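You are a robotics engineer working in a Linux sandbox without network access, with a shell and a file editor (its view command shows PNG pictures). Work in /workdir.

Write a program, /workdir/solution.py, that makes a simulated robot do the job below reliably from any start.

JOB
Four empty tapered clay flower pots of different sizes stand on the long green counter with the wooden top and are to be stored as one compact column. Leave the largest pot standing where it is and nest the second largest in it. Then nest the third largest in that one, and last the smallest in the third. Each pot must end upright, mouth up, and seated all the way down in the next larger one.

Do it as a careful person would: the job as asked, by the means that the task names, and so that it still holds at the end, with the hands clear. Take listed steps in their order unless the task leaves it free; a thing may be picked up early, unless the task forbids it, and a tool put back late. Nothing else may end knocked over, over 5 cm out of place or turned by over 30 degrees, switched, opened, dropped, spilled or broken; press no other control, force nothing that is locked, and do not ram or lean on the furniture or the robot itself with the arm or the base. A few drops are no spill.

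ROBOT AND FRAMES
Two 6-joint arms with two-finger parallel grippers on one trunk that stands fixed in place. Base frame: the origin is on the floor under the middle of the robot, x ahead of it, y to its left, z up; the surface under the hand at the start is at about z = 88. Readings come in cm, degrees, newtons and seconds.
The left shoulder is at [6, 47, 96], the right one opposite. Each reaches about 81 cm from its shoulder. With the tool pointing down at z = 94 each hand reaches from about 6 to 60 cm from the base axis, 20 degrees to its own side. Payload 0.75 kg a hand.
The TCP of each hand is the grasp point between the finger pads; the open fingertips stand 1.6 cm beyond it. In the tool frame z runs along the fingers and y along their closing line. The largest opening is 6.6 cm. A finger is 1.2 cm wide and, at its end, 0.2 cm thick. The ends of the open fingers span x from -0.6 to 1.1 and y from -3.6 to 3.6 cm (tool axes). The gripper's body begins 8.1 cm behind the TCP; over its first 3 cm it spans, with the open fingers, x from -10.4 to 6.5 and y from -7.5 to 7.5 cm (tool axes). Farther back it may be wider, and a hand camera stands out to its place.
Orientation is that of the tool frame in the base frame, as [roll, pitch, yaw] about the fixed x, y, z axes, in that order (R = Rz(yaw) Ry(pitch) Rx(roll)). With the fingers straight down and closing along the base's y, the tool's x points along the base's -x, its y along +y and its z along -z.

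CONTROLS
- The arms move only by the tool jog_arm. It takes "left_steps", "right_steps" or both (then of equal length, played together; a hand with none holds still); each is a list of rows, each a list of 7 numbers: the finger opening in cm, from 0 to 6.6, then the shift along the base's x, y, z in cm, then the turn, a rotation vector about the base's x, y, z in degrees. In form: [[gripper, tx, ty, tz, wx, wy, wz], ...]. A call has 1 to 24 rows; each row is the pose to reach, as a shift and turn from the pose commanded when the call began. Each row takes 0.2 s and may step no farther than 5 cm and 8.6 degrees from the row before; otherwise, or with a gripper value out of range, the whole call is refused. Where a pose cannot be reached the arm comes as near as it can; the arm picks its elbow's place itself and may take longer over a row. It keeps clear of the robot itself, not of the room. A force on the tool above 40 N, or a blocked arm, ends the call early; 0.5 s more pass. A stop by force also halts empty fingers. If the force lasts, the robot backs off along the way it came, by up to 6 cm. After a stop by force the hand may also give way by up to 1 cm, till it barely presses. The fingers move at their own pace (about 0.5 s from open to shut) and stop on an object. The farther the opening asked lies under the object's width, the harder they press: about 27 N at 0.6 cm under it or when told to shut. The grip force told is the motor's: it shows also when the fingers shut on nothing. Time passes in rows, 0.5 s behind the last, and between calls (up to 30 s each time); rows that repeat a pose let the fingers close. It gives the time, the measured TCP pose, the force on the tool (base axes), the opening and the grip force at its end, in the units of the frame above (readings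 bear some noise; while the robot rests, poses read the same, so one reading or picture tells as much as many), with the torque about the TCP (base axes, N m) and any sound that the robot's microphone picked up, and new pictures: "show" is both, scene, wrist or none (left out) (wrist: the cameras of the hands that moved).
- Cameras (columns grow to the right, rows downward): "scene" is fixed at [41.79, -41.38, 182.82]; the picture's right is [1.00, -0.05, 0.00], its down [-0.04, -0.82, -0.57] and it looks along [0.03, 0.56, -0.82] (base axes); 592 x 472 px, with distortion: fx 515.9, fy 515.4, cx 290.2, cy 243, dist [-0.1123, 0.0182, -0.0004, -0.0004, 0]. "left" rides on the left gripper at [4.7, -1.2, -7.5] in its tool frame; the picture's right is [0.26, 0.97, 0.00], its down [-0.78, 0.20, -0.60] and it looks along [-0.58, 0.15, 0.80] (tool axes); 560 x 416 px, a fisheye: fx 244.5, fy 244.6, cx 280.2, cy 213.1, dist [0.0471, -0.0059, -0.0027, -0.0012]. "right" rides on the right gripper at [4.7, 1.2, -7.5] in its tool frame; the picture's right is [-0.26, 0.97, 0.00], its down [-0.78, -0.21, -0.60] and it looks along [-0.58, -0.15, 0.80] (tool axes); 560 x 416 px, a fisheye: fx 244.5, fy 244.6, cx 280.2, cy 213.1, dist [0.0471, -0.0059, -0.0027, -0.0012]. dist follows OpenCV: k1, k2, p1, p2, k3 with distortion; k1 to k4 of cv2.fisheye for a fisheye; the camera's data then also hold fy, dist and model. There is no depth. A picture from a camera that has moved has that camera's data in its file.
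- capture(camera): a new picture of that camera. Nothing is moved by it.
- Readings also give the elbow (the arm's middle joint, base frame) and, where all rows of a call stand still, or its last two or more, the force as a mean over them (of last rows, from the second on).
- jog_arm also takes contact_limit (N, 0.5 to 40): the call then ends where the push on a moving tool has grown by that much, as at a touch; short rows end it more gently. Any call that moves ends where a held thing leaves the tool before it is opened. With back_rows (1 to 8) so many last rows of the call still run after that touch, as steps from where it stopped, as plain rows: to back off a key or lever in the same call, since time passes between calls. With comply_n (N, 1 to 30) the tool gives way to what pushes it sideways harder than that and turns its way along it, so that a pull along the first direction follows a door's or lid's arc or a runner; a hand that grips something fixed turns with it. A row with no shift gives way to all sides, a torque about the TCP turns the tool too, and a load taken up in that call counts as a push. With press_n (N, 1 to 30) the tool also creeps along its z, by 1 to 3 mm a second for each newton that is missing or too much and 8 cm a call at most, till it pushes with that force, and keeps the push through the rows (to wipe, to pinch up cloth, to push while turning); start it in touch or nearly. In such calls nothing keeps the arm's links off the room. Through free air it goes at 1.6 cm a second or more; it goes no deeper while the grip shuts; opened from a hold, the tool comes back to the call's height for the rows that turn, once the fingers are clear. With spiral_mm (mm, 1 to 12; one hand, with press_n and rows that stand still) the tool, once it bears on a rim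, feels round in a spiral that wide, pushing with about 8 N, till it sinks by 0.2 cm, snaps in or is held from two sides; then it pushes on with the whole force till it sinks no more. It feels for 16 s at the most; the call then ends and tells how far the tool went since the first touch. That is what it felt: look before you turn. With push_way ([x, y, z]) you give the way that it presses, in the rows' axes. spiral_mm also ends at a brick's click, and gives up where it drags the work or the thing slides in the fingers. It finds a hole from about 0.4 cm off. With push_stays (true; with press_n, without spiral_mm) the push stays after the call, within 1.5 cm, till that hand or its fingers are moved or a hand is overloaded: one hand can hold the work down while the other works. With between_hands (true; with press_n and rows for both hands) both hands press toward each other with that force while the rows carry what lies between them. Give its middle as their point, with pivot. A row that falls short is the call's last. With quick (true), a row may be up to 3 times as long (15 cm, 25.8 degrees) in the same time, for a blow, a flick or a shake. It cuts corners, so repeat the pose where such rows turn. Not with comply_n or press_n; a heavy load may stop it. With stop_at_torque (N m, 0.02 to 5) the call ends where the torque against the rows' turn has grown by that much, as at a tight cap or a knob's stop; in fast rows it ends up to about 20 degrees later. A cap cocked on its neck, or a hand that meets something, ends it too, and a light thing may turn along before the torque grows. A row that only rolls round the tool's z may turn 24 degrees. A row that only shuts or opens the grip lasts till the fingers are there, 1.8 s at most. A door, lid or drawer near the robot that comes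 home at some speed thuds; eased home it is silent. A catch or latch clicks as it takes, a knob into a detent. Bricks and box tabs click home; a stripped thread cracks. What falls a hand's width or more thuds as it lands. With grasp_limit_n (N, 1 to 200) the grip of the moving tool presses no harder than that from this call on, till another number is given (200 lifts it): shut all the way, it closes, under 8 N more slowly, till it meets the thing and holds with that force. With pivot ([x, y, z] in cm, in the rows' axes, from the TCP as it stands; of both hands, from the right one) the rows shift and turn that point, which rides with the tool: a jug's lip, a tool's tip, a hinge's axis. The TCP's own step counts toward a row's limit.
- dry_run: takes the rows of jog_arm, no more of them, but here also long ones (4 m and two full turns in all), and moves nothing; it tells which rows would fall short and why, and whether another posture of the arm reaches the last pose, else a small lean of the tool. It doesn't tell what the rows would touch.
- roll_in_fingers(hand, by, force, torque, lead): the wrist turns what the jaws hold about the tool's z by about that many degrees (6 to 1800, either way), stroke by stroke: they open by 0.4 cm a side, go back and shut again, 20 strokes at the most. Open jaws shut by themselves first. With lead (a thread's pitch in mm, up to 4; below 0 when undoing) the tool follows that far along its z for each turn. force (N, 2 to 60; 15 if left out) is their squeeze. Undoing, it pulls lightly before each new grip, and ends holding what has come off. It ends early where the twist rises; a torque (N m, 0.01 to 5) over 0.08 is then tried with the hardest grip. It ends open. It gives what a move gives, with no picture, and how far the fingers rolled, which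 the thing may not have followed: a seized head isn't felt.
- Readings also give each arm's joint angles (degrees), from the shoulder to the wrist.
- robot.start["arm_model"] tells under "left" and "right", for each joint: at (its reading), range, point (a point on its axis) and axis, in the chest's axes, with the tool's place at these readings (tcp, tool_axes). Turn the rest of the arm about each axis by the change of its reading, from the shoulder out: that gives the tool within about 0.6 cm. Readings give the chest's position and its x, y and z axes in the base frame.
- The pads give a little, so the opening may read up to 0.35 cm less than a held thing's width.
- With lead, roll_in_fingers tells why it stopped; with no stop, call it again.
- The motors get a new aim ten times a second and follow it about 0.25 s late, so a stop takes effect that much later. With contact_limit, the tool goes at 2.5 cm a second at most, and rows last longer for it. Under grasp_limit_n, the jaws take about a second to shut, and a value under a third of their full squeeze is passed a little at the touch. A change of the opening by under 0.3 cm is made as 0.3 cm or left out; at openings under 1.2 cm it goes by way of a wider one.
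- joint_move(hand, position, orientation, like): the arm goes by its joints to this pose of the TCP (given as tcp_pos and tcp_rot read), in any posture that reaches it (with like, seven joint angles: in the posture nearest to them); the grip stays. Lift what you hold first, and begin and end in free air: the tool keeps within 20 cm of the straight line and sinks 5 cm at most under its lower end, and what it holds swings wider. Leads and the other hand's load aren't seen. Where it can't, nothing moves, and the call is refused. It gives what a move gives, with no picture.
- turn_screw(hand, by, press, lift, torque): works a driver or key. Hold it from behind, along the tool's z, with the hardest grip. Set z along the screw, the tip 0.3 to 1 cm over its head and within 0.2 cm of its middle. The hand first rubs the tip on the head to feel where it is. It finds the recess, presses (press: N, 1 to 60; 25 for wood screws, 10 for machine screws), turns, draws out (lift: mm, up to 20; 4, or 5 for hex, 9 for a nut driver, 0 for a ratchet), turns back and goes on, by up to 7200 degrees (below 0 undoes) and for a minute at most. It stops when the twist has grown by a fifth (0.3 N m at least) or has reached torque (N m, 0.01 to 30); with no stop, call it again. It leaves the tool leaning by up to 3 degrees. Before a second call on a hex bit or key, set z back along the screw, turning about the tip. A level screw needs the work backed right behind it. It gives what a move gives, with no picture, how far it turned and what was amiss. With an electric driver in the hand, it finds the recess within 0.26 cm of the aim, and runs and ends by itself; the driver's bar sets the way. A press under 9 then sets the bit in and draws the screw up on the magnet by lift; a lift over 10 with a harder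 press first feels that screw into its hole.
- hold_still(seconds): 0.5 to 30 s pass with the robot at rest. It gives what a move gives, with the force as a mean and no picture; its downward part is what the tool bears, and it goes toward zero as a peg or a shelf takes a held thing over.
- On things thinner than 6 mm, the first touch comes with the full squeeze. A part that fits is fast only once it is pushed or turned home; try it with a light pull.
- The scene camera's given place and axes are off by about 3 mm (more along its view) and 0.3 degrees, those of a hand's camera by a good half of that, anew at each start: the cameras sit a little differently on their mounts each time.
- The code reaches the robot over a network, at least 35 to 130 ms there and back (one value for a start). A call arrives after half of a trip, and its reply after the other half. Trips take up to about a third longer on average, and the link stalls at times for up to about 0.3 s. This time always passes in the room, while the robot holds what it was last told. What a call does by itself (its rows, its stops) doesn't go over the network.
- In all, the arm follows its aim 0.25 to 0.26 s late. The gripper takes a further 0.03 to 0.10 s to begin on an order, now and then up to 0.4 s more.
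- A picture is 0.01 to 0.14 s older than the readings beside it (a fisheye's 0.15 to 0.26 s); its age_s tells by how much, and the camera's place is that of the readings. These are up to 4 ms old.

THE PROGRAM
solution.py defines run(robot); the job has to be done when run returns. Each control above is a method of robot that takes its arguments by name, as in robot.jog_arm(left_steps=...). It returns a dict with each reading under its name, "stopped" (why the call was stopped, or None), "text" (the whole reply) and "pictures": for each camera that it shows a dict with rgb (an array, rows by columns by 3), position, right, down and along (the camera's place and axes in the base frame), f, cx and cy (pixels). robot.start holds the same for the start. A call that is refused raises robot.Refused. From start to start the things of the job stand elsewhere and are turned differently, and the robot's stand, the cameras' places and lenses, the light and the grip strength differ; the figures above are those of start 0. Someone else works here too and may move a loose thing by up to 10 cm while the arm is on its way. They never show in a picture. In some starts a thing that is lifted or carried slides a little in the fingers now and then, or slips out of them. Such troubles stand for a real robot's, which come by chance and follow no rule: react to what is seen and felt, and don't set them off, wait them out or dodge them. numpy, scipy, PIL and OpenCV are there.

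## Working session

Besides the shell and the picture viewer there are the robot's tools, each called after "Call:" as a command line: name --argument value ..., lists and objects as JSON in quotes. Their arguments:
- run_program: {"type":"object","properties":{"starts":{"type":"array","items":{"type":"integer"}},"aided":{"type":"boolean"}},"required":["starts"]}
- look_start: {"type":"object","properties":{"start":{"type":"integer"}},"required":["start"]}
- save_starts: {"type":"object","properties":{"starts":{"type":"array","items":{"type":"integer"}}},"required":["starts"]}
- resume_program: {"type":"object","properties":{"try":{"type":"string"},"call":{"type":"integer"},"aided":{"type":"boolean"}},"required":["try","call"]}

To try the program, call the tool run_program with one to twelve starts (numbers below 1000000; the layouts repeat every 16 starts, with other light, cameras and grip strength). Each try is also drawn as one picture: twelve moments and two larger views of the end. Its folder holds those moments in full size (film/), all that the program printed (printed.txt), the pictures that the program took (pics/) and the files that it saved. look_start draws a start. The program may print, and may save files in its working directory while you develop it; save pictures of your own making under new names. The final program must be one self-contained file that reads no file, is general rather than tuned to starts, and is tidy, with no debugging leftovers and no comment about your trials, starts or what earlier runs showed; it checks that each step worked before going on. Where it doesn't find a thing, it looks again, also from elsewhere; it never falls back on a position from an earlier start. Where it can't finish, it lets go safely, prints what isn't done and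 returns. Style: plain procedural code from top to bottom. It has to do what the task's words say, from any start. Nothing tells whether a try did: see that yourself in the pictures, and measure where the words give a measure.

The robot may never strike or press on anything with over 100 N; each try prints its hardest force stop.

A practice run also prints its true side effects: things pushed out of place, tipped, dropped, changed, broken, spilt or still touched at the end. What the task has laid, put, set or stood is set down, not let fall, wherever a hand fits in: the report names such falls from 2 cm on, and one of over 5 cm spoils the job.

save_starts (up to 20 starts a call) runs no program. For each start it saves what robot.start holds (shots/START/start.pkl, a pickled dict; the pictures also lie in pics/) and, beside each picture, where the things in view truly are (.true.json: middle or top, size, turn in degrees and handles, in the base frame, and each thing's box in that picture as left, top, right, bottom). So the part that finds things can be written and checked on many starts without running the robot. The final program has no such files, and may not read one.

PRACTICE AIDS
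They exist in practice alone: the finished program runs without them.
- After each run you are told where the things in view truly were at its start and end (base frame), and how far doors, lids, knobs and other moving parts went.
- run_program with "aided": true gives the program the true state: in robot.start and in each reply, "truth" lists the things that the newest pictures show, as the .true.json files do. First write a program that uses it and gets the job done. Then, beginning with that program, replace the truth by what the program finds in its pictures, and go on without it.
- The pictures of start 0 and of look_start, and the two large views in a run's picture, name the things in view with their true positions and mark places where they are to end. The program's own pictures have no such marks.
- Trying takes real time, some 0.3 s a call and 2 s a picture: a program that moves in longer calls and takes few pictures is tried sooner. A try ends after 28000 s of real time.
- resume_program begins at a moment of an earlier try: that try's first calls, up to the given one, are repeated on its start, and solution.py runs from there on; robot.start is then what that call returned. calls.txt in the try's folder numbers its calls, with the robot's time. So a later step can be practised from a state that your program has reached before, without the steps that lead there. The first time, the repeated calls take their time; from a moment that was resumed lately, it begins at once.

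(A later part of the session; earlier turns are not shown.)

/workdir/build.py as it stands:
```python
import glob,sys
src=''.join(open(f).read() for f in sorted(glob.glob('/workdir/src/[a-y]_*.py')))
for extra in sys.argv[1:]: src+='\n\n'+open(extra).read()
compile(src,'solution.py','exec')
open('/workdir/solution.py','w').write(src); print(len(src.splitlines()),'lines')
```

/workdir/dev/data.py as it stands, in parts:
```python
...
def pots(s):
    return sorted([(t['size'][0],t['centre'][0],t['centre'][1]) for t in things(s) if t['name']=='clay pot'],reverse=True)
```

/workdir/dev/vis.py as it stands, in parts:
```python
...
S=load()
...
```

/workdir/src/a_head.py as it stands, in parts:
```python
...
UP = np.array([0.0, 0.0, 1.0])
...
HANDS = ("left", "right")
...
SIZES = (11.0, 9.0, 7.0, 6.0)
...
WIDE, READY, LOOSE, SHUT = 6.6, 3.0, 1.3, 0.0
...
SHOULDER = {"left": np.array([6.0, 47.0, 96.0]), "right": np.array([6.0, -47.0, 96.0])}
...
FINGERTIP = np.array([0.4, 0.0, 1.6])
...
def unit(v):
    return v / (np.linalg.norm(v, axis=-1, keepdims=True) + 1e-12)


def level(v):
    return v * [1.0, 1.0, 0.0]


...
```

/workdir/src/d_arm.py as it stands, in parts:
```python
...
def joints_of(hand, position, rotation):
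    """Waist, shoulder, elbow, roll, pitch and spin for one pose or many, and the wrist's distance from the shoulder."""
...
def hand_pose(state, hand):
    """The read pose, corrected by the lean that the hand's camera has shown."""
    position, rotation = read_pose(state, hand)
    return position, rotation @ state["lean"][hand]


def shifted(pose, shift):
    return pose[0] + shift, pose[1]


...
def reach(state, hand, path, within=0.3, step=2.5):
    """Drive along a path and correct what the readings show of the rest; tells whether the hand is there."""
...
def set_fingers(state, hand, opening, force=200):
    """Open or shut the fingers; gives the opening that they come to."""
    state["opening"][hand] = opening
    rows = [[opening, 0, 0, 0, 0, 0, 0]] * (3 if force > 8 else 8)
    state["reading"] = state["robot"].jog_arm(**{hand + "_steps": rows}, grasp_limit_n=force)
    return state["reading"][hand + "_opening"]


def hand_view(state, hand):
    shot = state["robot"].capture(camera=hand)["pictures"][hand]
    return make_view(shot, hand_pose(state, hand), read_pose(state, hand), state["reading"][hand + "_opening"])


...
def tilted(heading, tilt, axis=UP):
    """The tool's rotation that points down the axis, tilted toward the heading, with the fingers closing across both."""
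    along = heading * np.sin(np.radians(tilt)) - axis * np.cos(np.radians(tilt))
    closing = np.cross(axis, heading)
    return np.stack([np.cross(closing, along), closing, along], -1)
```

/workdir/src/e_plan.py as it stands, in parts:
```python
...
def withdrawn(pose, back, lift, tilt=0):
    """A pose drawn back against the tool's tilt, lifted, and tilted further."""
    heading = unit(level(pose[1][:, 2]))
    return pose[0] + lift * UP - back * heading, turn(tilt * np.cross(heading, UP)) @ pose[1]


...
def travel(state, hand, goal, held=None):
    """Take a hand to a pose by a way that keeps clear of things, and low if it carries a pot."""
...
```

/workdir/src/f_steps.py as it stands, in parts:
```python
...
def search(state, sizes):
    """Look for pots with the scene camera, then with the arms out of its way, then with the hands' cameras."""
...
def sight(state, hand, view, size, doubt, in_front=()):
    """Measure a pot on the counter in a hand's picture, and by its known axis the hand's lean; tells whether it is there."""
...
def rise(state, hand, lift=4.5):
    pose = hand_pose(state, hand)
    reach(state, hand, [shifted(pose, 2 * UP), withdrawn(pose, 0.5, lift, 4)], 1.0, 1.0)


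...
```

```bash
cd /workdir && cat src/f_steps.py
```

```text
# ---------------------------------------------------------------- looking

def park(state, hand):
    """Take a hand out of the way, if it is not there yet."""
    if gap(read_pose(state, hand)[0], PARKING[hand]) > 5:
        travel(state, hand, (PARKING[hand], tilted(np.eye(3)[0], 15)))


def look_from(state, hand, position, heading, tilt):
    """A picture of the hand's camera from a pose, with the other hand parked and the fingers wide apart."""
    park(state, HANDS[hand == "left"])
    set_fingers(state, hand, WIDE)
    travel(state, hand, (np.array(position, float), tilted(unit(np.array(heading, float)), tilt)))
    return hand_view(state, hand)


def survey_fixtures(state):
    """Find the wall mill and its glass, near which a pot may stand."""
    position, best = [46, -25, 116], 0.33
    for _ in range(3):
        view = look_from(state, "right", position, [1, 0, 0], 65)
        mill, score = find_mill(view)
        if score > best:
            glass, glass_score = find_glass(view, mill)
            beneath = [*glass[:2], 4, 0, 97] if glass_score > 0.3 else [*mill[:2], 7, 0, 97]
            best, state["fixtures"] = score, np.vstack([MILL + [*mill[:2], 0, 0, 0], beneath])
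        if best > 0.5:
            return
        position = [np.clip(mill[0] - 29, 40, 50), np.clip(mill[1] - 3, -45, -12), 116]


def search(state, sizes):
    """Look for pots with the scene camera, then with the arms out of its way, then with the hands' cameras."""
    stations = [("scene",), ("parked",), ("right", [30, -25, 118], [1, 0.4, 0], 10), ("left", [30, 15, 118], [1, -0.5, 0], 10),
                ("right", [42, -28, 114], [1, 0, 0], 20), ("right", [24, -10, 118], [1, 1, 0], 0)]
    for station in stations:
        missing = [size for size in sizes if size not in state["pots"]]
        if not missing:
            return True
        if station[0] == "parked":
            for hand in HANDS:
                park(state, hand)
        view = look_from(state, *station) if station[0] in HANDS else scene_view(state)
        for size, pot in standing_pots(view, missing).items():
            state["pots"][size] = standing(size, pot["mouth"])
    return all(size in state["pots"] for size in sizes)


def sight(state, hand, view, size, doubt, in_front=()):
    """Measure a pot on the counter in a hand's picture, and by its known axis the hand's lean; tells whether it is there."""
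    pot = state["pots"][size]
    fit = refit(view, pot, (doubt, min(doubt, 1.5)), 3 + doubt, open_to(view, in_front))
    if fit["match"] < 0.55 or fit["support"] < 18 or angle(fit["axis"], pot["axis"]) > 12:
        return False
    trust = np.clip(fit["support"] / 100, 0, 0.8)
    position, rotation = hand_pose(state, hand)
    correction = align(fit["axis"], trust * pot["axis"] + (1 - trust) * fit["axis"])
    state["lean"][hand] = state["lean"][hand] @ rotation.T @ correction @ rotation
    state["pots"][size] = make_pot(size, position + correction @ (fit["mouth"] - position), pot["axis"])
    return True


def follow(state, hand, view):
    """Measure how the pot sits in the fingers now; tells whether they still hold it."""
    if state["reading"][hand + "_opening"] < 0.22:
        state["held"] = None
        return False
    pose, mask = hand_pose(state, hand), open_to(view)
    expected = carried(state["held"], pose)
    if gap(expected["mouth"], state["pots"][LARGEST]["mouth"]) < 4:
        if fit_pot(view, expected, expected, (0.01, 0.01, 0.1), mask, (4,), True)["match"] > 0.6:
            return True
    for doubt, lean in ((0.5, 6), (1.5, 16)):
        fit = refit(view, expected, (doubt, doubt), lean, mask)
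        if fit["match"] > 0.6:
            state["held"] = in_tool(fit, pose)
            break
    return True


def look_into_column(state, hand, size):
    """Where a pot's rim lies in the column, from the middle of the largest one's mouth; None if it is not seen there."""
    for back in (0, 3, -2):
        mouth = state["pots"][LARGEST]["mouth"]
        heading = unit(level(mouth - SHOULDER[hand]))
        rotations = [tilted(turn(aside * UP) @ heading, tilt) for tilt in range(15, 61, 5) for aside in span(30, 15)]
        poses = [(mouth - rotation @ [3, 0, 9 + back], rotation) for rotation in rotations]
        costs = awkwardness(hand, poses, [(0, 0)], obstacles(state, [LARGEST])) + [10 * pose[1][2, 2] for pose in poses]
        travel(state, hand, poses[np.argmin(costs)])
        view = hand_view(state, hand)
        mask = open_to(view)
        column = refit(view, state["pots"][LARGEST], (1.5, 1.0), 4, mask)
        rim = find_rim(view, mask, column, state["rims"], size)
        if column["match"] > 0.55 and rim["match"] > 0.55:
            sight(state, hand, view, LARGEST, 1.5)
            return align(column["axis"], UP) @ (rim["mouth"] - column["mouth"])
    return None


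# ---------------------------------------------------------------- the steps

def close_in(state, hand, size, pose_at):
    """Bring the open fingers down round a pot's wall, with a look before each move; tells whether they are there."""
    planned, there = state["pots"][size], False
    for station, doubt in zip(APPROACH[1:], (3.5, 1.4)):
        if not sight(state, hand, hand_view(state, hand), size, doubt):
            del state["pots"][size]
            return False
        if gap(state["pots"][size]["mouth"], planned["mouth"]) > 3.5:
            return False
        there = reach(state, hand, [withdrawn(pose_at(), *station)], step=1.2)
    for _ in range(3):
        if not sight(state, hand, hand_view(state, hand), size, 0.7):
            return False
        miss = pose_at()[0] - hand_pose(state, hand)[0]
        if abs(miss[2]) < 0.15 and np.linalg.norm(miss) < 0.35:
            break
        there = reach(state, hand, [pose_at()], 0.15, 1.0)
    return there


def rise(state, hand, lift=4.5):
    pose = hand_pose(state, hand)
    reach(state, hand, [shifted(pose, 2 * UP), withdrawn(pose, 0.5, lift, 4)], 1.0, 1.0)


def pick(state, move):
    """Pinch a pot's collar and lift it; tells whether the hand holds it."""
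    hand, size = move["hand"], move["held"]["size"]
    park(state, HANDS[hand == "left"])
    set_fingers(state, hand, READY)

    def pinch():
        return holding(move["held"], state["pots"][size], move["pick_heading"])

    travel(state, hand, withdrawn(pinch(), *APPROACH[0]))
    if not close_in(state, hand, size, pinch) or not 0.22 < set_fingers(state, hand, SHUT) < 1.4:
        set_fingers(state, hand, READY)
        rise(state, hand)
        return False
    state["origin"] = state["pots"].pop(size)
    state["held"] = in_tool(state["origin"], hand_pose(state, hand))
    reach(state, hand, [shifted(hand_pose(state, hand), 2.2 * UP)], 0.8, 0.8)
    return follow(state, hand, hand_view(state, hand))


def let_go(state, hand):
    """Loosen the fingers and draw them up from the pot."""
    set_fingers(state, hand, LOOSE)
    state["held"] = None
    rise(state, hand)


def set_down(state, hand, goal):
    """Stand the held pot on the counter."""
    size = goal["size"]
    heading = best_heading(hand, state["held"], goal, APPROACH, obstacles(state))[1]
    travel(state, hand, shifted(holding(state["held"], goal, heading), 2.2 * UP), state["held"])
    if follow(state, hand, hand_view(state, hand)):
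        pose = holding(state["held"], goal, heading)
        reach(state, hand, [shifted(pose, 0.8 * UP)], 0.4, 1.0)
        drive(state, hand, [shifted(pose, -0.5 * UP)], 0.4)
        state["pots"][size] = standing(size, carried(state["held"], hand_pose(state, hand))["mouth"])
        let_go(state, hand)


def lower_into_column(state, move):
    """Carry the held pot to the column, lower it as far as the fingers go and let it go."""
    hand, side, size = move["hand"], move["side"], state["held"]["size"]
    stations = entry(state, size)

    def seat():
        return holding(state["held"], in_column(state, size), move["put_heading"])

    def check(doubt):
        view = hand_view(state, hand)
        return follow(state, hand, view) and sight(state, hand, view, LARGEST, doubt, [carried(state["held"], hand_pose(state, hand))])

    aside = -side * unit(level(seat()[1][:, 1]))
    travel(state, hand, shifted(withdrawn(seat(), 9, stations[0][1], 5), (3 + size / 2) * aside), state["held"])
    if not check(3.5):
        return
    reach(state, hand, [withdrawn(seat(), *stations[0])], 0.4, 1.2)
    for before, station in zip(stations, stations[1:]):
        check(1.4)
        if state["held"] is None:
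            return
        reach(state, hand, [withdrawn(seat(), *before), withdrawn(seat(), *station)], 0.3, 1.0)
    check(0.8)
    if state["held"] is None:
        return
    pose = shifted(seat(), 0.1 * aside)
    room = max(finger_room(state, pose, WALL), 0)
    reach(state, hand, [shifted(pose, (room + 0.8) * UP)], 0.2, 0.6)
    drive(state, hand, [shifted(pose, (room - 0.1) * UP)], 0.3)
    let_go(state, hand)


def squeeze_home(state, hand, size, way):
    """Draw a caught pot across the middle of the column with a light squeeze, so that its collar slips off the edge."""
    held, heading = plan_squeeze(state, hand, size, way)
    opening = (LARGEST - size) / 2 + WALL + 2

    def straddle():
        return holding(held, in_column(state, size), heading)

    set_fingers(state, hand, opening)
    travel(state, hand, withdrawn(straddle(), 3, 5))
    if close_in(state, hand, LARGEST, straddle):
        set_fingers(state, hand, SHUT, 4)
        set_fingers(state, hand, opening)
    rise(state, hand)


def settle(state, hand, size):
    """Work a pot that is in the column down to its seat; tells whether it is in the column."""
    outer = state["rims"][SIZES[SIZES.index(size) - 1]]
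    for tries_left in range(5, -1, -1):
        if not search(state, [LARGEST]):
            return False
        set_fingers(state, hand, READY)
        rim = look_into_column(state, hand, size)
        if rim is None:
            return False
        if rim[2] - outer < (SEATED[size] + CAUGHT[size]) / 2:
            state["rims"][size] = outer + SEATED[size]
            return True
        if tries_left:
            squeeze_home(state, hand, size, unit(-level(rim)))
    print(f"Not done: the pot of {size:.0f} cm is in the column, but not all the way down.")
    state["rims"][size] = outer + CAUGHT[size]
    return True


def nest(state, size):
    """Bring one pot into the column, trying anew after whatever goes wrong; tells whether it is there."""
    for _ in range(8):
        if not search(state, [LARGEST, size]):
            return False
        move = plan_move(state, size)
        if move is None:
            return False
        if not pick(state, move):
            continue
        if not move["nesting"]:
            set_down(state, move["hand"], move["goal"])
            continue
        lower_into_column(state, move)
        if state["held"] is not None:
            set_down(state, move["hand"], state["origin"])
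        elif settle(state, move["hand"], size):
            return True
    return False


def run(robot):
    state = {"robot": robot, "reading": robot.start, "pots": {}, "rims": {LARGEST: 0.0}, "held": None, "fixtures": np.zeros((0, 5)),
             "lean": {hand: np.eye(3) for hand in HANDS}, "opening": {hand: WIDE for hand in HANDS}}
    search(state, SIZES)
    survey_fixtures(state)
    for index, size in enumerate(SIZES[1:], 1):
        if not nest(state, size):
            print("Not done: the pots of", ", ".join(f"{rest:.0f} cm" for rest in SIZES[index:]), "are not nested.")
            break
    for hand in HANDS:
        park(state, hand)
```

```bash
cd /workdir && cat src/c_mill.py dev/x_debug.py dev/tr.sh dev/seg.sh dev/lg.py dev/ed.py dev/t_plan.py dev/t_seat.py; ls runs; ls runs/011*; cat shots/0/pics/*scene.true.json 2>/dev/null | head -60; ls shots/0 shots/0/pics
```

```text
# ---------------------------------------------------------------- the coffee mill and its glass

def contrast(view, colour, full, high, low, places):
    """How much a colour map is higher at some points of a thing than at others, for many places of it: at best 1.

    A place is x, y and the turn (a rotation vector) by which the camera's view is off.
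    """
    mask, values = open_to(view), []
    for offsets in (high, low):
        points = offsets + level(places[:, :3])[:, None]
        pixels = project(view, points + np.cross(np.radians(places[:, None, 2:]), points - view["eye"]))
        values.append((sample(view[colour], pixels), sample(mask, pixels, 0)))
    usable = values[0][1] * values[1][1]
    return (np.tanh((values[0][0] - values[1][0]) / full) * usable).sum(1) / (0.6 * usable.sum(1) + 0.4 * len(high))


def score_mill(view, places, slack):
    """Match the edges of the mill's dark body, bright hub, wooden knob and board, and the foot of the wall."""
    def disc(x, y, radius):
        return [x, y, CRANK_HEIGHT] + radius * np.array([[0, np.cos(a), np.sin(a)] for a in np.arange(12) * np.pi / 6])

    def board(grow):
        return np.vstack([grid([13.3], [-6.4 - grow, 6.4 + grow], np.arange(92, 114, 3.0)), grid([13.3], span(4, 2), [90.2 - grow])])

    def wall(rise):
        return grid([14.3], span(20, 4), [COUNTER + rise])

    near = 0.6 * slack
    return (contrast(view, "light", 0.7, disc(-1, 0, 3.3 + near), disc(-1, 0, 3.3 - near), places)
            + contrast(view, "light", 0.7, disc(-4.9, 0, 1 - near), disc(-4.9, 0, 1 + near), places) / 2
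            + contrast(view, "tint", 0.4, disc(-7.4, -7.5, 1.4 - near), disc(-7.4, -7.5, 1.4 + near), places)
            + contrast(view, "tint", 0.4, board(-slack), board(slack), places) * 1.5
            + contrast(view, "tint", 0.4, wall(-slack), wall(slack), places)) / 5


def find_mill(view):
    """The place of the wall mill, with the turn by which the view is off, and how well it matches."""
    places = grid(np.arange(62, 90, 4.0), np.arange(-55, 5, 1.2), [0], span(6, 1.5), [0])
    scores = score_mill(view, places, 1.5)
    dice = np.random.default_rng(0)
    for slack, spread in ((1.3, 1.0), (1.1, 0.8), (0.9, 0.5), (0.7, 0.35), (0.6, 0.25), (0.5, 0.15), (0.4, 0.1), (0.4, 0.05)):
        best = places[np.argsort(-scores)[:12]]
        steps = spread * dice.normal(size=(1800, 5)) * [3, 0.8, 2.5, 1.2, 3]
        steps[:, 1] -= np.radians(steps[:, 4]) * (best[0, 0] - view["eye"][0])
        steps[:, 1] += steps[:, 0] * (best[0, 1] - view["eye"][1]) / (best[0, 0] - view["eye"][0])
        places = np.vstack([best, np.tile(best, (150, 1)) + steps])
        scores = score_mill(view, places, slack) - 0.0005 * np.sum(places[:, 2:] ** 2, 1)
    return places[np.argmax(scores)], scores.max()


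def find_glass(view, mill):
    """The place under the mill where a glass dulls the wood's colour."""
    toward = unit(level(view["eye"] - mill[:3]))
    sides = np.cross(UP, toward) * np.array([[-1], [1]] * 3)
    spokes = np.vstack([sides, unit(toward + 0.6 * sides[:2]), toward])
    rise = np.array([1, 1, 3, 3, 5, 5, 0, 0, 0])[:, None]
    middles, radii, slack = (COUNTER + rise) * UP, 2.9 + 0.11 * rise, np.where(rise > 0, 0.6, 1.2)
    places = mill + grid(span(9, 0.5), span(10, 0.5), [0], [0], [0])
    scores = contrast(view, "tint", 0.5, middles + (radii + slack) * spokes, middles + (radii - slack) * spokes, places)
    return places[np.argmax(scores)], scores.max()
import pickle as _pickle, sys as _sys, traceback as _tb, time as _time
_LOG=[]; _ST={}; _TXT=[]
def _p(*a): _TXT.append(' '.join(str(x) for x in a))
def _f(v,n=1): return '['+' '.join(f'{x:.{n}f}' for x in v)+']'
def _where():
    f=_sys._getframe(2); o=[]
    while f and len(o)<3:
        if not f.f_code.co_name.startswith('_') : o.append(f.f_code.co_name)
        f=f.f_back
    return '<'.join(o)
def _truth(T):
    o=''
    for t in sorted([t for t in T or [] if t['name']=='clay pot' and 'centre' in t],key=lambda t:-t['size'][0]): o+=f" {t['size'][0]:.0f}:{_f(t['centre'])}t{t.get('tilt')}y{t['yaw']:.0f}"
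    return o
def _rel(D):
    P={round(t['size'][0]):t for t in _ST['robot'].truth or [] if t['name']=='clay pot' and 'centre' in t}
    if 11 not in P or D not in P: return ''
    d=np.array(P[D]['centre'])-P[11]['centre']+(.45*D-4.95)*UP
    return f" true {_f(d)} t{P[D]['tilt']} dyaw {(P[D]['yaw']-P[11]['yaw']+11.25)%22.5-11.25:.0f}"
class _Robot:
    def __init__(s,r): s.r=r; s.start=r.start; s.Refused=r.Refused; s.n=0; s.truth=None
    def __getattr__(s,name):
        def call(**k):
            o=getattr(s.r,name)(**k); s.n+=1; s.truth=o.get('truth') or s.truth
            if name!='capture':
                h='left' if 'left_steps' in k else 'right'
                _LOG.append(('call',s.n,name,k,{a:b for a,b in o.items() if a not in('pictures','truth')}))
                if o['stopped'] or 'out of reach' in o['text']: _p(f'#{s.n} STOP',o['stopped'],'|',o['text'][:200].replace('\n',' '),_where())
            return o
        return call
_mv=make_view
def make_view(shot,*a):
    v=_mv(shot,*a); v['id']=len(_LOG); r=_ST['robot']
    _LOG.append(('view',r.n,{k:x for k,x in shot.items()},a,r.truth,_where())); _p(f"#{r.n} view {v['id']} {_where()}",f'tcp {_f(a[0][0])} open {a[2]}' if a else '',_truth(r.truth)); return v
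_rf=refit
def refit(view,pot,doubt,lean,mask,rim_only=False):
    t=_time.time(); f=_rf(view,pot,doubt,lean,mask,rim_only)
    _LOG.append(('fit',view['id'],pot,doubt,lean,np.packbits(mask>0),rim_only,f,_where()))
    _p(f"     fit {pot['size']:.0f} {_where()} at {_f(f['mouth'],2)} d {_f(f['mouth']-pot['mouth'],2)} ax {_f(np.degrees(f['axis'][:2]))} m {f['match']:.2f} n {f['support']:.0f} {_time.time()-t:.1f}s"); return f
def _wrap(name,show):
    g=globals()[name]
    def _w(*a,**k):
        o=g(*a,**k); m=show(o,*a,**k)
        if m: _p(f"#{_ST['robot'].n} {name}:",m)
        return o
    globals()[name]=_w
_wrap('plan_move',lambda m,s,D:'none' if m is None else f"{D} {m['hand']} t{m['tilt']} s{m['side']} c{m['cost']:.0f} nest {m['nesting']} goal {_f(m['goal']['mouth'])}")
_wrap('find_mill',lambda o,v:f'{_f(o[0])} {o[1]:.2f}')
_wrap('find_glass',lambda o,v,m:f'{_f(o[0][:2])} {o[1]:.2f}')
_wrap('standing_pots',lambda o,*a:' '.join(f"{D:.0f}:{_f(p['mouth'][:2])}{p['score']:.2f}" for D,p in o.items()) or 'none')
_wrap('finger_room',lambda o,s,p,w:f'{o:.2f}' if w<1 else '')
_wrap('look_into_column',lambda o,s,h,D:f'{D} '+('none' if o is None else _f(o,2))+_rel(D))
_wrap('plan_squeeze',lambda o,s,h,D,w:f"way {np.degrees(np.arctan2(w[1],w[0])):.0f} aside {abs(90-angle(w,o[1])):.0f} tilt {angle(-UP,o[0]['axis']):.0f}")
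_wrap('reach',lambda o,s,h,path,*a,**k:'' if o else f"failed miss {_f(hand_pose(s,h)[0]-path[-1][0])} {_where()}")
_wrap('travel',lambda o,*a:'' if o else 'failed')
_wrap('set_fingers',lambda o,s,h,w,f=200:f"{w} f{f} -> {s['reading'][h+'_opening']} lean {_f(turn_between(np.eye(3),s['lean'][h]))}" if w<2 else '')
for _n in ('pick','close_in','settle','nest'): _wrap(_n,lambda o,*a:str(o))
_run=run
def run(robot):
    _ST['robot']=_Robot(robot)
    try: _run(_ST['robot'])
    except Exception: print(_tb.format_exc()[-600:]); _p(_tb.format_exc())
    finally:
        for e in _LOG:
            if e[0]=='view': e[2]['rgb']=cv2.imencode('.png',e[2]['rgb'])[1]
        _pickle.dump(_LOG,open('log.pkl','wb')); open('trace.txt','w').write('\n'.join(_TXT)+'\n')
#!/bin/bash
for r in "$@"; do echo "== $r"; grep -v ' view ' /workdir/runs/$r/trace.txt | grep -E "STOP|failed|False|none|plan_move|look_into_column:|plan_squeeze|f4 ->|Error|finger_room" | cut -c1-170; done
#!/bin/bash
# seg.sh RUN from to
awk -v a=$2 -v b=$3 '/^#/{n=substr($1,2)+0} n>=a&&n<=b' /workdir/runs/$1/trace.txt | sed -E 's/hand_view<//; s/<lower_into_column|<nest|<run|<settle|<squeeze_home//g' | cut -c1-${4:-150}
import pickle,cv2,numpy as np,sys
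from vis import S,draw
from mont import mont
def load(run):
    L=pickle.load(open(f'/workdir/runs/{run}/log.pkl','rb')); return L
def view(L,i):
    e=L[i]; shot=dict(e[2]); shot['rgb']=cv2.imdecode(shot['rgb'],1); v=S.make_view(shot,*e[3]); v['rgb']=shot['rgb']; v['truth']=e[4]; v['args']=e[3]; v['where']=e[5]; return v
def fits(L,i): return [e for e in L if e[0]=='fit' and e[1]==i]
def mask(v,e): return np.unpackbits(e[5])[:v['open'].size].reshape(v['open'].shape).astype(np.float32)
def show(v,F,label,scale=1.2):
    im=draw(v['rgb'],v,[f for f,r in F if not r],scale,rim=[f for f,r in F if r],mask=v['open'] if v['args'] else None)
    if v['args']: im=im[:int(340*scale),int(50*scale):int(510*scale)]
    im=im.copy(); cv2.putText(im,label,(5,18),0,.55,(255,255,255),2); return im
if __name__=='__main__':
    o=[]; sc=1.2; cols=3
    for a in sys.argv[1:]:
        if a.startswith('x'): sc=float(a[1:])
        elif a.startswith('c'): cols=int(a[1:])
        elif '_' in a: L=load(a); run=a
        else:
            v=view(L,int(a)); F=fits(L,int(a))
            o.append(show(v,[(e[7],e[6]) for e in F],f"{run[4:]} {a} "+' '.join(f"{e[7]['size']:.0f}:{e[7]['match']:.2f}" for e in F),sc))
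    mont(o,'/workdir/tmp/a.png',cols)
def sub(p,*pairs):
    p='/workdir/'+p; s=open(p).read()
    for a,b in pairs:
        assert s.count(a)>=1,a
        s=s.replace(a,b)
    open(p,'w').write(s)
from vis import S; from data import *; import time,sys
np.set_printoptions(suppress=True,precision=1,linewidth=200)
TP={0:(74.7,-15,3.5,-4.9),1:(69.7,-30,3.5,4),2:(74.7,-30,1.4,0),3:(69.7,-20,0,0),4:(74.7,-25,3.5,-3.9),5:(74.7,-15,3.5,-3.8),6:(74.7,-25,3.5,-4.2),7:(74.7,-30,3.5,-3.1),8:(69.7,-30,0,0),9:(69.7,-10,3.5,-4.5),10:(79.7,-10,3.5,-4.8),11:(74.7,-15,0,0),12:(69.7,-20,0,0),13:(69.7,-40,-.6,0),14:(69.7,-20,0,0),15:(69.7,-30,0,0)}
for s in range(16):
    x,y,gx,gy=TP[s]
    st={'pots':{D:S.standing(D,(a,b)) for D,a,b in pots(s)},'rims':{11.0:0,9.0:-.95,7.0:-2.25},'fixtures':np.vstack([S.MILL+[x,y,0,0,0],[x+gx,y+gy,4,0,97]])}
    o=f'{s:2d}'; t=time.time()
    for D in S.SIZES[1:]:
        for k in range(3):
            m=S.plan_move(st,D)
            if m is None: o+=' NONE'; break
            p=st['pots'][D]; P=S.holding(m['held'],p,m['pick_heading']); c=min(S.clearance(P[0]+l*S.UP,P[1],S.obstacles(st,[D])) for l in (0,3.5))
            az=lambda v:np.degrees(np.arctan2(v[1],v[0]))
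            o+=f" | {D:.0f}{m['hand'][0]} t{m['tilt']} c{m['cost']:.0f} clr{c:.0f}"+('' if m['nesting'] else f" ->{m['goal']['mouth'][:2]}")
            if m['nesting']: del st['pots'][D]; break
            st['pots'][D]=m['goal']
    print(o,f'{time.time()-t:.1f}s')
import pickle,sys,glob,numpy as np
for r in sys.argv[1:]:
    L=pickle.load(open(f'/workdir/runs/{r}/log.pkl','rb')); last=None
    for i,e in enumerate(L):
        if e[0]=='view' and e[4]:
            P={t['size'][0]:t for t in e[4] if t['name']=='clay pot' and 'centre' in t}
            P={round(k):v for k,v in P.items()}
            if 11 not in P: continue
            o=''
            for D,O in ((9,11),(7,9),(6,7)):
                if D in P and O in P and np.hypot(*(np.array(P[D]['centre'])-P[11]['centre'])[:2])<2 and P[D]['centre'][2]<98:
                    o+=f" | {D}: d {np.round(np.array(P[D]['centre'])-P[O]['centre'],1)[:2]} z {P[D]['foot_top_z']} t{P[D]['tilt']} dyaw {(P[D]['yaw']-P[O]['yaw']):.0f} ={((P[D]['yaw']-P[O]['yaw'])+22.5)%45-22.5:.1f}"
            if o and o!=last: print(r,i,e[5][:22],o)
            last=o
002_start0
003_start0
004_start8
005_start1
005_start23
005_start8
007_start0
007_start10
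007_start13
007_start15
007_start2
007_start26
007_start3
007_start4
007_start5
007_start6
007_start7
007_start9
008_start0
008_start8
009_start0
009_start13
009_start3
009_start8
010_start8
011_start13
011_start3
011_start6
011_start8
012_start8
runs/011_start13:
calls.txt
film
film.png
log.pkl
pics
printed.txt
solution.py
trace.txt

runs/011_start3:
calls.txt
film
film.png
log.pkl
pics
printed.txt
solution.py
trace.txt

runs/011_start6:
calls.txt
film
film.png
log.pkl
pics
printed.txt
solution.py
trace.txt

runs/011_start8:
calls.txt
film
film.png
log.pkl
pics
printed.txt
solution.py
trace.txt
{"time_s": 0.0, "things": [{"name": "clay pot", "centre": [38.8, 6.1, 92.0], "size": [9.0, 9.0, 8.1], "yaw": 137.0, "tilt": 0, "foot_top_z": [88.0, 96.1], "box": [241, 274, 288, 325]}, {"name": "clay pot", "top": [58.9, 3.8, 88.5], "size": [4.6, 4.6], "yaw": 113.0}, {"name": "clay pot", "centre": [67.5, -15.3, 91.1], "size": [7.0, 7.0, 6.3], "yaw": -100.0, "tilt": 0, "foot_top_z": [88.0, 94.3], "box": [411, 380, 453, 422]}, {"name": "clay pot", "top": [38.8, 6.1, 88.5], "size": [3.7, 3.7], "yaw": 137.0}, {"name": "clay pot", "centre": [43.6, -11.6, 90.7], "size": [6.0, 6.0, 5.4], "yaw": -49.0, "tilt": 0, "foot_top_z": [88.0, 93.4], "box": [277, 372, 311, 407]}, {"name": "clay pot", "top": [67.5, -15.3, 88.5], "size": [2.7, 2.7], "yaw": -100.0}, {"name": "batter jug", "centre": [41.9, 54.8, 93.0], "size": [12.7, 7.9, 10.1], "yaw": 30.0, "tilt": 0, "foot_top_z": [88.0, 98.1], "handles": [[37.0, 51.9, 94.2]], "box": [252, 98, 298, 148]}, {"name": "coffee mill crank", "centre": [70.5, -18.8, 109.5], "handles": [[68.1, -22.5, 109.5]], "moves": "turns", "axis": [1.0, 0.0, 0.0], "pivot": [74.7, -15.0, 109.5], "now": 0.0, "shut_open": [0.0, 360.0], "box": [456, 357, 505, 427]}, {"name":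 "clay pot", "centre": [58.9, 3.8, 92.9], "size": [11.0, 11.0, 9.9], "yaw": 113.0, "tilt": 0, "foot_top_z": [88.0, 97.9], "box": [343, 271, 402, 335]}]}shots/0:
pics
start.pkl

shots/0/pics:
000_left.json
000_left.png
000_left.true.json
000_right.json
000_right.png
000_right.true.json
000_scene.json
000_scene.png
000_scene.true.json
```

View /workdir/start0/pics/000_scene.png

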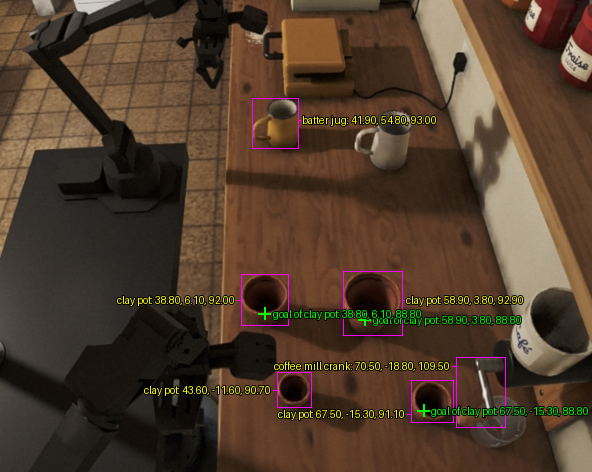

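```bash
cd /workdir && python build.py && cat dev/x_touch.py dev/data.py dev/vis.py && cd dev && python t_plan.py && cat > t_tilt.py <<'E'
from vis import S; from data import *
for s in range(16):
    o=f'{s:2d}'
    for D,a,b in sorted(pots(s),reverse=True):
        best=[]
        for h in S.HANDS:
            m=np.array([a,b,88+.9*D+(3 if D<11 else 1)]); hd=S.unit(S.level(m-S.SHOULDER[h])); t=99
            for tilt in range(0,90):
                R=S.tilted(hd,tilt)
                if S.joints_of(h,m,R)[1]<56.8: t=tilt;break
            best.append(t)
        o+=f' | {D:.0f} ({a:.0f},{b:.0f}) L{best[0]} R{best[1]}'
    print(o)
E
python t_tilt.py
```

```text
1017 lines
def run(robot):
    state = {"robot": robot, "reading": robot.start, "pots": {}, "held": None, "rims":{11.:0},
             "fixtures": np.zeros((0, 5)), "lean": {hand: np.eye(3) for hand in HANDS}, "opening": {hand: WIDE for hand in HANDS}}
    search(state, SIZES); hand='right'; size=7.0
    p=state['pots'][size]; h=unit(level(p['mouth']-SHOULDER[hand]))
    for tilt in (5,21,45):
        R=tilted(h,tilt); pts=np.vstack([finger_points(s,0,np.arange(1.6,0,-.1)) for s in (-1,1)]).reshape(-1,3)
        def pose(r,depth):
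            m=state['pots'][size]['mouth']; q=pts@R.T; low=q[np.argmin(q[:,2])]
            return m+r*R[:,1]-depth*UP-(low-R[:,1]*(low@R[:,1])),R
        def low(): 
            P=hand_pose(state,hand); return (P[0]+pts@P[1].T)[:,2].min()-state['pots'][size]['mouth'][2]
        set_fingers(state,hand,READY); travel(state,hand,withdrawn(pose(3.25,0),5,5)); zs=[]
        for st,db in ((2.5,3),(1,1.4),(1,.7),(1,.7)):
            sight(state,hand,hand_view(state,hand),size,db); zs.append(state['pots'][size]['mouth'][2]); reach(state,hand,[withdrawn(pose(3.25,0),0,st)],.15,1)
        set_fingers(state,hand,0); o=[]
        for k in range(12):
            state['reading']=robot.jog_arm(right_steps=[[0,0,0,-.15,0,0,0]]+[[0,0,0,-.3,0,0,0]]*3); o.append(low())
        print('tilt',tilt,'fits',np.round(zs,2),'tip over rim',np.round(o,2))
        state['reading']=robot.jog_arm(right_steps=[[0,0,0,2,0,0,0],[0,0,0,4,0,0,0]]*1)
        reach(state,hand,[withdrawn(pose(0,0),0,2)],.15,1); sight(state,hand,hand_view(state,hand),size,1); o=[]
        for d in (.5,1,1.5,2):
            reach(state,hand,[shifted(pose(0,d),h*d*np.tan(np.radians(tilt))/2)],.1,1); a=low(); w=set_fingers(state,hand,6.6,4); o.append((round(-a,2),round(-low(),2),w,state['reading']['right_grip_force'])); set_fingers(state,hand,1.5)
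        print([tuple(map(float,x)) for x in o]); rise(state,hand)
import json, pickle, numpy as np
def start(s): return pickle.load(open(f'/workdir/shots/{s}/start.pkl','rb'))
def things(s):
    seen={}
    for c in ['scene','left','right']:
        t=json.load(open(f'/workdir/shots/{s}/pics/000_{c}.true.json'))
        for th in t['things']:
            if 'centre' in th: seen[(th['name'],tuple(th['centre']))]=th
    return list(seen.values())
def pots(s):
    return sorted([(t['size'][0],t['centre'][0],t['centre'][1]) for t in things(s) if t['name']=='clay pot'],reverse=True)
import cv2, numpy as np
def load():
    import glob, types
    S=types.ModuleType('S'); exec(compile(''.join(open(f).read() for f in sorted(glob.glob('/workdir/src/[a-y]_*.py'))),'main','exec'),S.__dict__); return S
S=load()
def draw(rgb,view,pots,scale=2,gamma=.65,mask=None,rim=()):
    im=(255*(rgb[:,:,::-1]/255.)**gamma).astype(np.uint8)
    im=cv2.resize(im,None,fx=scale,fy=scale,interpolation=cv2.INTER_CUBIC)
    if mask is not None:
        cs,_=cv2.findContours(cv2.resize((mask>0).astype(np.uint8),None,fx=scale,fy=scale,interpolation=cv2.INTER_NEAREST),cv2.RETR_LIST,cv2.CHAIN_APPROX_NONE); cv2.drawContours(im,cs,-1,(255,255,0),1)
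    for k,p in enumerate(list(pots)+list(rim)):
        if p is None: continue
        X,n,rt=S.pot_edges(view,p,k>=len(pots))
        for q,t in zip((S.project(view,X)+.5)*scale-.5,rt): cv2.circle(im,tuple(np.round(q).astype(int)),1,(0,255,0) if t==0 else (0,255,255),-1)
    return im
 0 | 9l t48 c17 clr11 | 7r t51 c8 clr3 ->[42.  4.] | 7l t48 c17 clr10 | 6l t48 c19 clr10 5.8s
 1 | 9r t27 c10 clr15 | 7r t27 c10 clr7 | 6r t27 c10 clr15 1.5s
 2 | 9r t33 c12 clr11 | 7r t33 c21 clr1 | 6r t30 c11 clr16 1.6s
 3 | 9l t36 c13 clr23 | 7r t30 c14 clr2 | 6r t30 c11 clr10 1.8s
 4 | 9l t42 c15 clr9 | 7r t45 c16 clr6 | 6r t42 c15 clr10 1.8s
 5 | 9l t45 c17 clr17 | 7r t48 c17 clr7 | 6l t45 c17 clr10 2.1s
 6 | 9r t45 c17 clr13 | 7r t48 c17 clr3 | 6r t45 c17 clr12 1.5s
 7 | 9r t21 c7 clr9 | 7r t33 c12 clr3 | 6r t21 c8 clr10 1.8s
 8 | 9r t21 c8 clr4 | 7r t21 c8 clr5 | 6r t21 c8 clr17 1.5s
 9 | 9l t33 c12 clr21 | 7r t54 c10 clr3 ->[36. 14.] | 7l t33 c12 clr10 | 6l t33 c12 clr11 5.8s
10 | 9l t48 c17 clr10 | 7r t66 c18 clr2 ->[42.  4.] | 7l t45 c17 clr13 | 6r t21 c3 clr6 ->[38. -6.] | 6l t48 c17 clr12 9.2s
11 | 9l t36 c13 clr11 | 7r t48 c17 clr8 | 6l t36 c13 clr6 1.7s
12 | 9l t21 c7 clr14 | 7r t39 c15 clr9 | 6l t21 c7 clr10 2.0s
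13 | 9r t21 c7 clr18 | 7r t21 c7 clr4 | 6r t21 c7 clr15 1.3s
14 | 9l t42 c16 clr10 | 7r t24 c9 clr6 | 6r t24 c9 clr16 1.6s
15 | 9r t24 c9 clr13 | 7r t48 c17 clr4 | 6r t21 c7 clr7 1.6s
 0 | 11 (59,4) L45 R64 | 9 (39,6) L2 R29 | 7 (68,-15) L99 R47 | 6 (44,-12) L47 R0
 1 | 11 (50,-6) L48 R23 | 9 (29,-0) L3 R1 | 7 (56,-27) L99 R4 | 6 (37,-27) L99 R0
 2 | 11 (54,-8) L61 R27 | 9 (34,9) L0 R29 | 7 (66,-35) L99 R23 | 6 (48,-32) L99 R0
 3 | 11 (48,-2) L34 R28 | 9 (33,22) L0 R68 | 7 (59,-26) L99 R12 | 6 (33,-6) L18 R0
 4 | 11 (52,0) L39 R39 | 9 (34,2) L3 R12 | 7 (66,-17) L99 R41 | 6 (40,-11) L40 R0
 5 | 11 (55,0) L43 R45 | 9 (37,15) L0 R48 | 7 (57,-12) L99 R25 | 6 (39,-6) L26 R0
 6 | 11 (59,-5) L69 R44 | 9 (34,1) L6 R9 | 7 (64,-35) L99 R19 | 6 (49,-20) L99 R0
 7 | 11 (51,-10) L61 R17 | 9 (38,-4) L22 R5 | 7 (64,-34) L99 R19 | 6 (36,-21) L68 R0
 8 | 11 (47,-5) L39 R18 | 9 (33,5) L0 R18 | 7 (50,-29) L99 R0 | 6 (36,-31) L99 R0
 9 | 11 (54,6) L30 R57 | 9 (28,23) L0 R64 | 7 (60,-18) L99 R23 | 6 (36,-2) L13 R5
10 | 11 (60,6) L44 R75 | 9 (42,9) L1 R41 | 7 (73,-15) L99 R64 | 6 (56,-16) L99 R16
11 | 11 (53,3) L34 R46 | 9 (34,9) L0 R29 | 7 (56,-20) L99 R11 | 6 (36,-8) L27 R0
12 | 11 (45,6) L13 R38 | 9 (30,20) L0 R56 | 7 (50,-17) L99 R1 | 6 (29,-6) L14 R0
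13 | 11 (48,-14) L70 R4 | 9 (29,5) L0 R14 | 7 (56,-30) L99 R2 | 6 (40,-38) L99 R0
14 | 11 (48,-5) L40 R21 | 9 (44,9) L4 R44 | 7 (54,-22) L99 R5 | 6 (30,-22) L62 R0
15 | 11 (46,-12) L55 R2 | 9 (32,7) L0 R22 | 7 (68,-18) L99 R46 | 6 (33,-18) L49 R0
```

```bash
cd /workdir && cat > dev/x_inside.py <<'E'
def _t(robot,size):
    for cam in ('right','scene'):
        for t in robot.capture(camera=cam).get('truth') or []:
            if t['name']=='clay pot' and 'centre' in t and abs(t['size'][0]-size)<.1: return f"{t['centre']} t{t['tilt']}"
def run(robot):
    state = {"robot": robot, "reading": robot.start, "pots": {}, "held": None, "rims":{11.:0},
             "fixtures": np.zeros((0, 5)), "lean": {hand: np.eye(3) for hand in HANDS}, "opening": {hand: WIDE for hand in HANDS}}
    search(state, SIZES); hand='right'
    for size,tilts,depth in ((7.,(10,30,45),1.5),(9.,(20,45),1.8)):
      for tilt in tilts:
        p=state['pots'][size]; h=unit(level(p['mouth']-SHOULDER[hand]))
        R=tilted(h,tilt)
        def pose():
            tip=state['pots'][size]['mouth']+depth*(np.tan(np.radians(tilt))*h-UP)
            return tip-R@FINGERTIP,R
        set_fingers(state,hand,1.3); travel(state,hand,withdrawn(pose(),5,7))
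        for st,db in ((3.5,3),(0,1.4),(0,.7)):
            sight(state,hand,hand_view(state,hand),size,db); reach(state,hand,[withdrawn(pose(),0,st)],.15,1)
        w=set_fingers(state,hand,6.6,12); w=set_fingers(state,hand,6.6,12)
        print(size,tilt,'open',w,state['reading']['right_grip_force'],_t(robot,size))
        P=hand_pose(state,hand)
        ok=reach(state,hand,[shifted(P,2*UP)],.3,.8); print('  lifted',ok,state['reading']['stopped'],state['reading']['right_opening'],_t(robot,size))
        state['reading']=robot.hold_still(seconds=15); print('  15 s',state['reading']['right_opening'],_t(robot,size))
        reach(state,hand,[shifted(P,2*UP+[0,2,0]),shifted(P,2*UP+[0,-2,0]),shifted(P,2*UP)],.3,2.5); print('  moved',state['reading']['right_opening'],_t(robot,size))
        reach(state,hand,[P],.3,.8); set_fingers(state,hand,1.3); rise(state,hand,6)
E
python build.py dev/x_inside.py
```

```text
1044 lines
```

Call:
run_program --starts '[8]' --aided true

```text
start 8: the program ran to its end; ended at 280 s after 136 calls; force stops 0; side effects: none; picture: runs/013_start8/film.png
truly, at the start (base frame, cm): clay pot middle [32.8, 4.8, 92.0], turned -7.0 degrees; clay pot top [46.6, -5.0, 88.5], turned 82.0 degrees; clay pot middle [50.2, -28.8, 91.1], turned 179.0 degrees; clay pot top [32.8, 4.8, 88.5], turned -7.0 degrees; clay pot middle [36.1, -31.2, 90.7], turned -96.0 degrees; clay pot top [50.2, -28.8, 88.5], turned 179.0 degrees; batter jug middle [36.9, 39.8, 93.0], turned 30.0 degrees; waffle iron lid middle [47.8, 67.0, 98.0], turned to -0.0 degrees (shut 0.0, open 105.0); waffle iron middle [49.5, 67.0, 92.7], turned -90.0 degrees; coffee mill crank middle [65.6, -33.8, 109.5], turned to 0.0 degrees (shut 0.0, open 360.0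); clay pot middle [46.6, -5.0, 92.9], turned 82.0 degrees; cream jug middle [62.6, 32.6, 94.0], turned 10.0 degrees
truly, at the end (base frame, cm): clay pot middle [33.2, 4.9, 92.0], turned -6.0 degrees; clay pot top [46.6, -5.0, 88.5], turned 82.0 degrees; clay pot middle [50.6, -28.3, 91.1], turned -173.0 degrees; clay pot top [33.2, 4.9, 88.5], turned -6.0 degrees; clay pot middle [36.1, -31.2, 90.7], turned -96.0 degrees; clay pot middle [46.6, -5.0, 92.9], turned 82.0 degrees; batter jug middle [36.9, 39.8, 93.0], turned 30.0 degrees; waffle iron lid middle [47.8, 67.0, 98.0], turned to -0.0 degrees (shut 0.0, open 105.0); Bouchons drawer middle [49.2, 25.0, 75.6], slid to 0.0 (shut 0.0, open 40.9); waffle iron middle [49.5, 67.0, 92.7], turned -90.0 degrees; cream jug middle [62.6, 32.6, 94.0], turned 10.0 degrees
truly, parts that move: waffle iron lid turns from 0 (shut) to 105 (open) degrees: -0 at the start, -0 to -0 on the way, -0 at the end; coffee mill crank turns from 0 (shut) to 360 (open) degrees: 0 at the start, 0 to 0 on the way, 0 at the end; Bougies drawer slides from 0 (shut) to 409 (open) mm: 0 at the start, 0 to 0 on the way, 0 at the end; Moules drawer slides from 0 (shut) to 409 (open) mm: 0 at the start, 0 to 0 on the way, 0 at the end; Bouchons drawer slides from 0 (shut) to 409 (open) mm: 0 at the start, 0 to 0 on the way, 0 at the end; Serviettes drawer slides from 0 (shut) to 409 (open) mm: 0 at the start, 0 to 0 on the way, 0 at the end
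7.0 10 open 3.67 0.0 [50.3, -28.9, 91.2] t1
  lifted True None 3.67 [50.2, -28.9, 93.0] t1
  15 s 3.71 [50.2, -28.9, 93.1] t1
  moved 3.71 [50.1, -28.7, 93.2] t1
7.0 30 open 3.6 0.0 [50.5, -28.9, 91.1] t0
  lifted True None 3.64 [50.5, -28.8, 93.1] t0
  15 s 3.71 [50.5, -28.8, 93.1] t0
  moved 3.71 [50.3, -28.8, 92.8] t1
7.0 45 open 3.13 0.1 [50.6, -29.1, 91.2] t2
  lifted True None 3.82 [51.1, -28.6, 92.9] t10
  15 s 3.92 [51.2, -28.6, 92.9] t11
  moved 4.0 [51.4, -28.6, 93.0] t12
9.0 20 open 5.44 0.1 [32.7, 4.9, 92.1] t1
  lifted True None 5.44 [32.8, 5.0, 93.9] t1
  15 s 5.47 [32.8, 4.9, 93.6] t1
  moved 5.47 [32.5, 4.8, 94.0] t1
9.0 45 open 4.86 0.0 [32.7, 4.5, 92.1] t0
  lifted True None 6.59 [33.5, 4.7, 92.0] t0
  15 s 6.59 [33.5, 4.7, 92.0] t0
  moved 6.59 [33.5, 4.7, 92.0] t0
```

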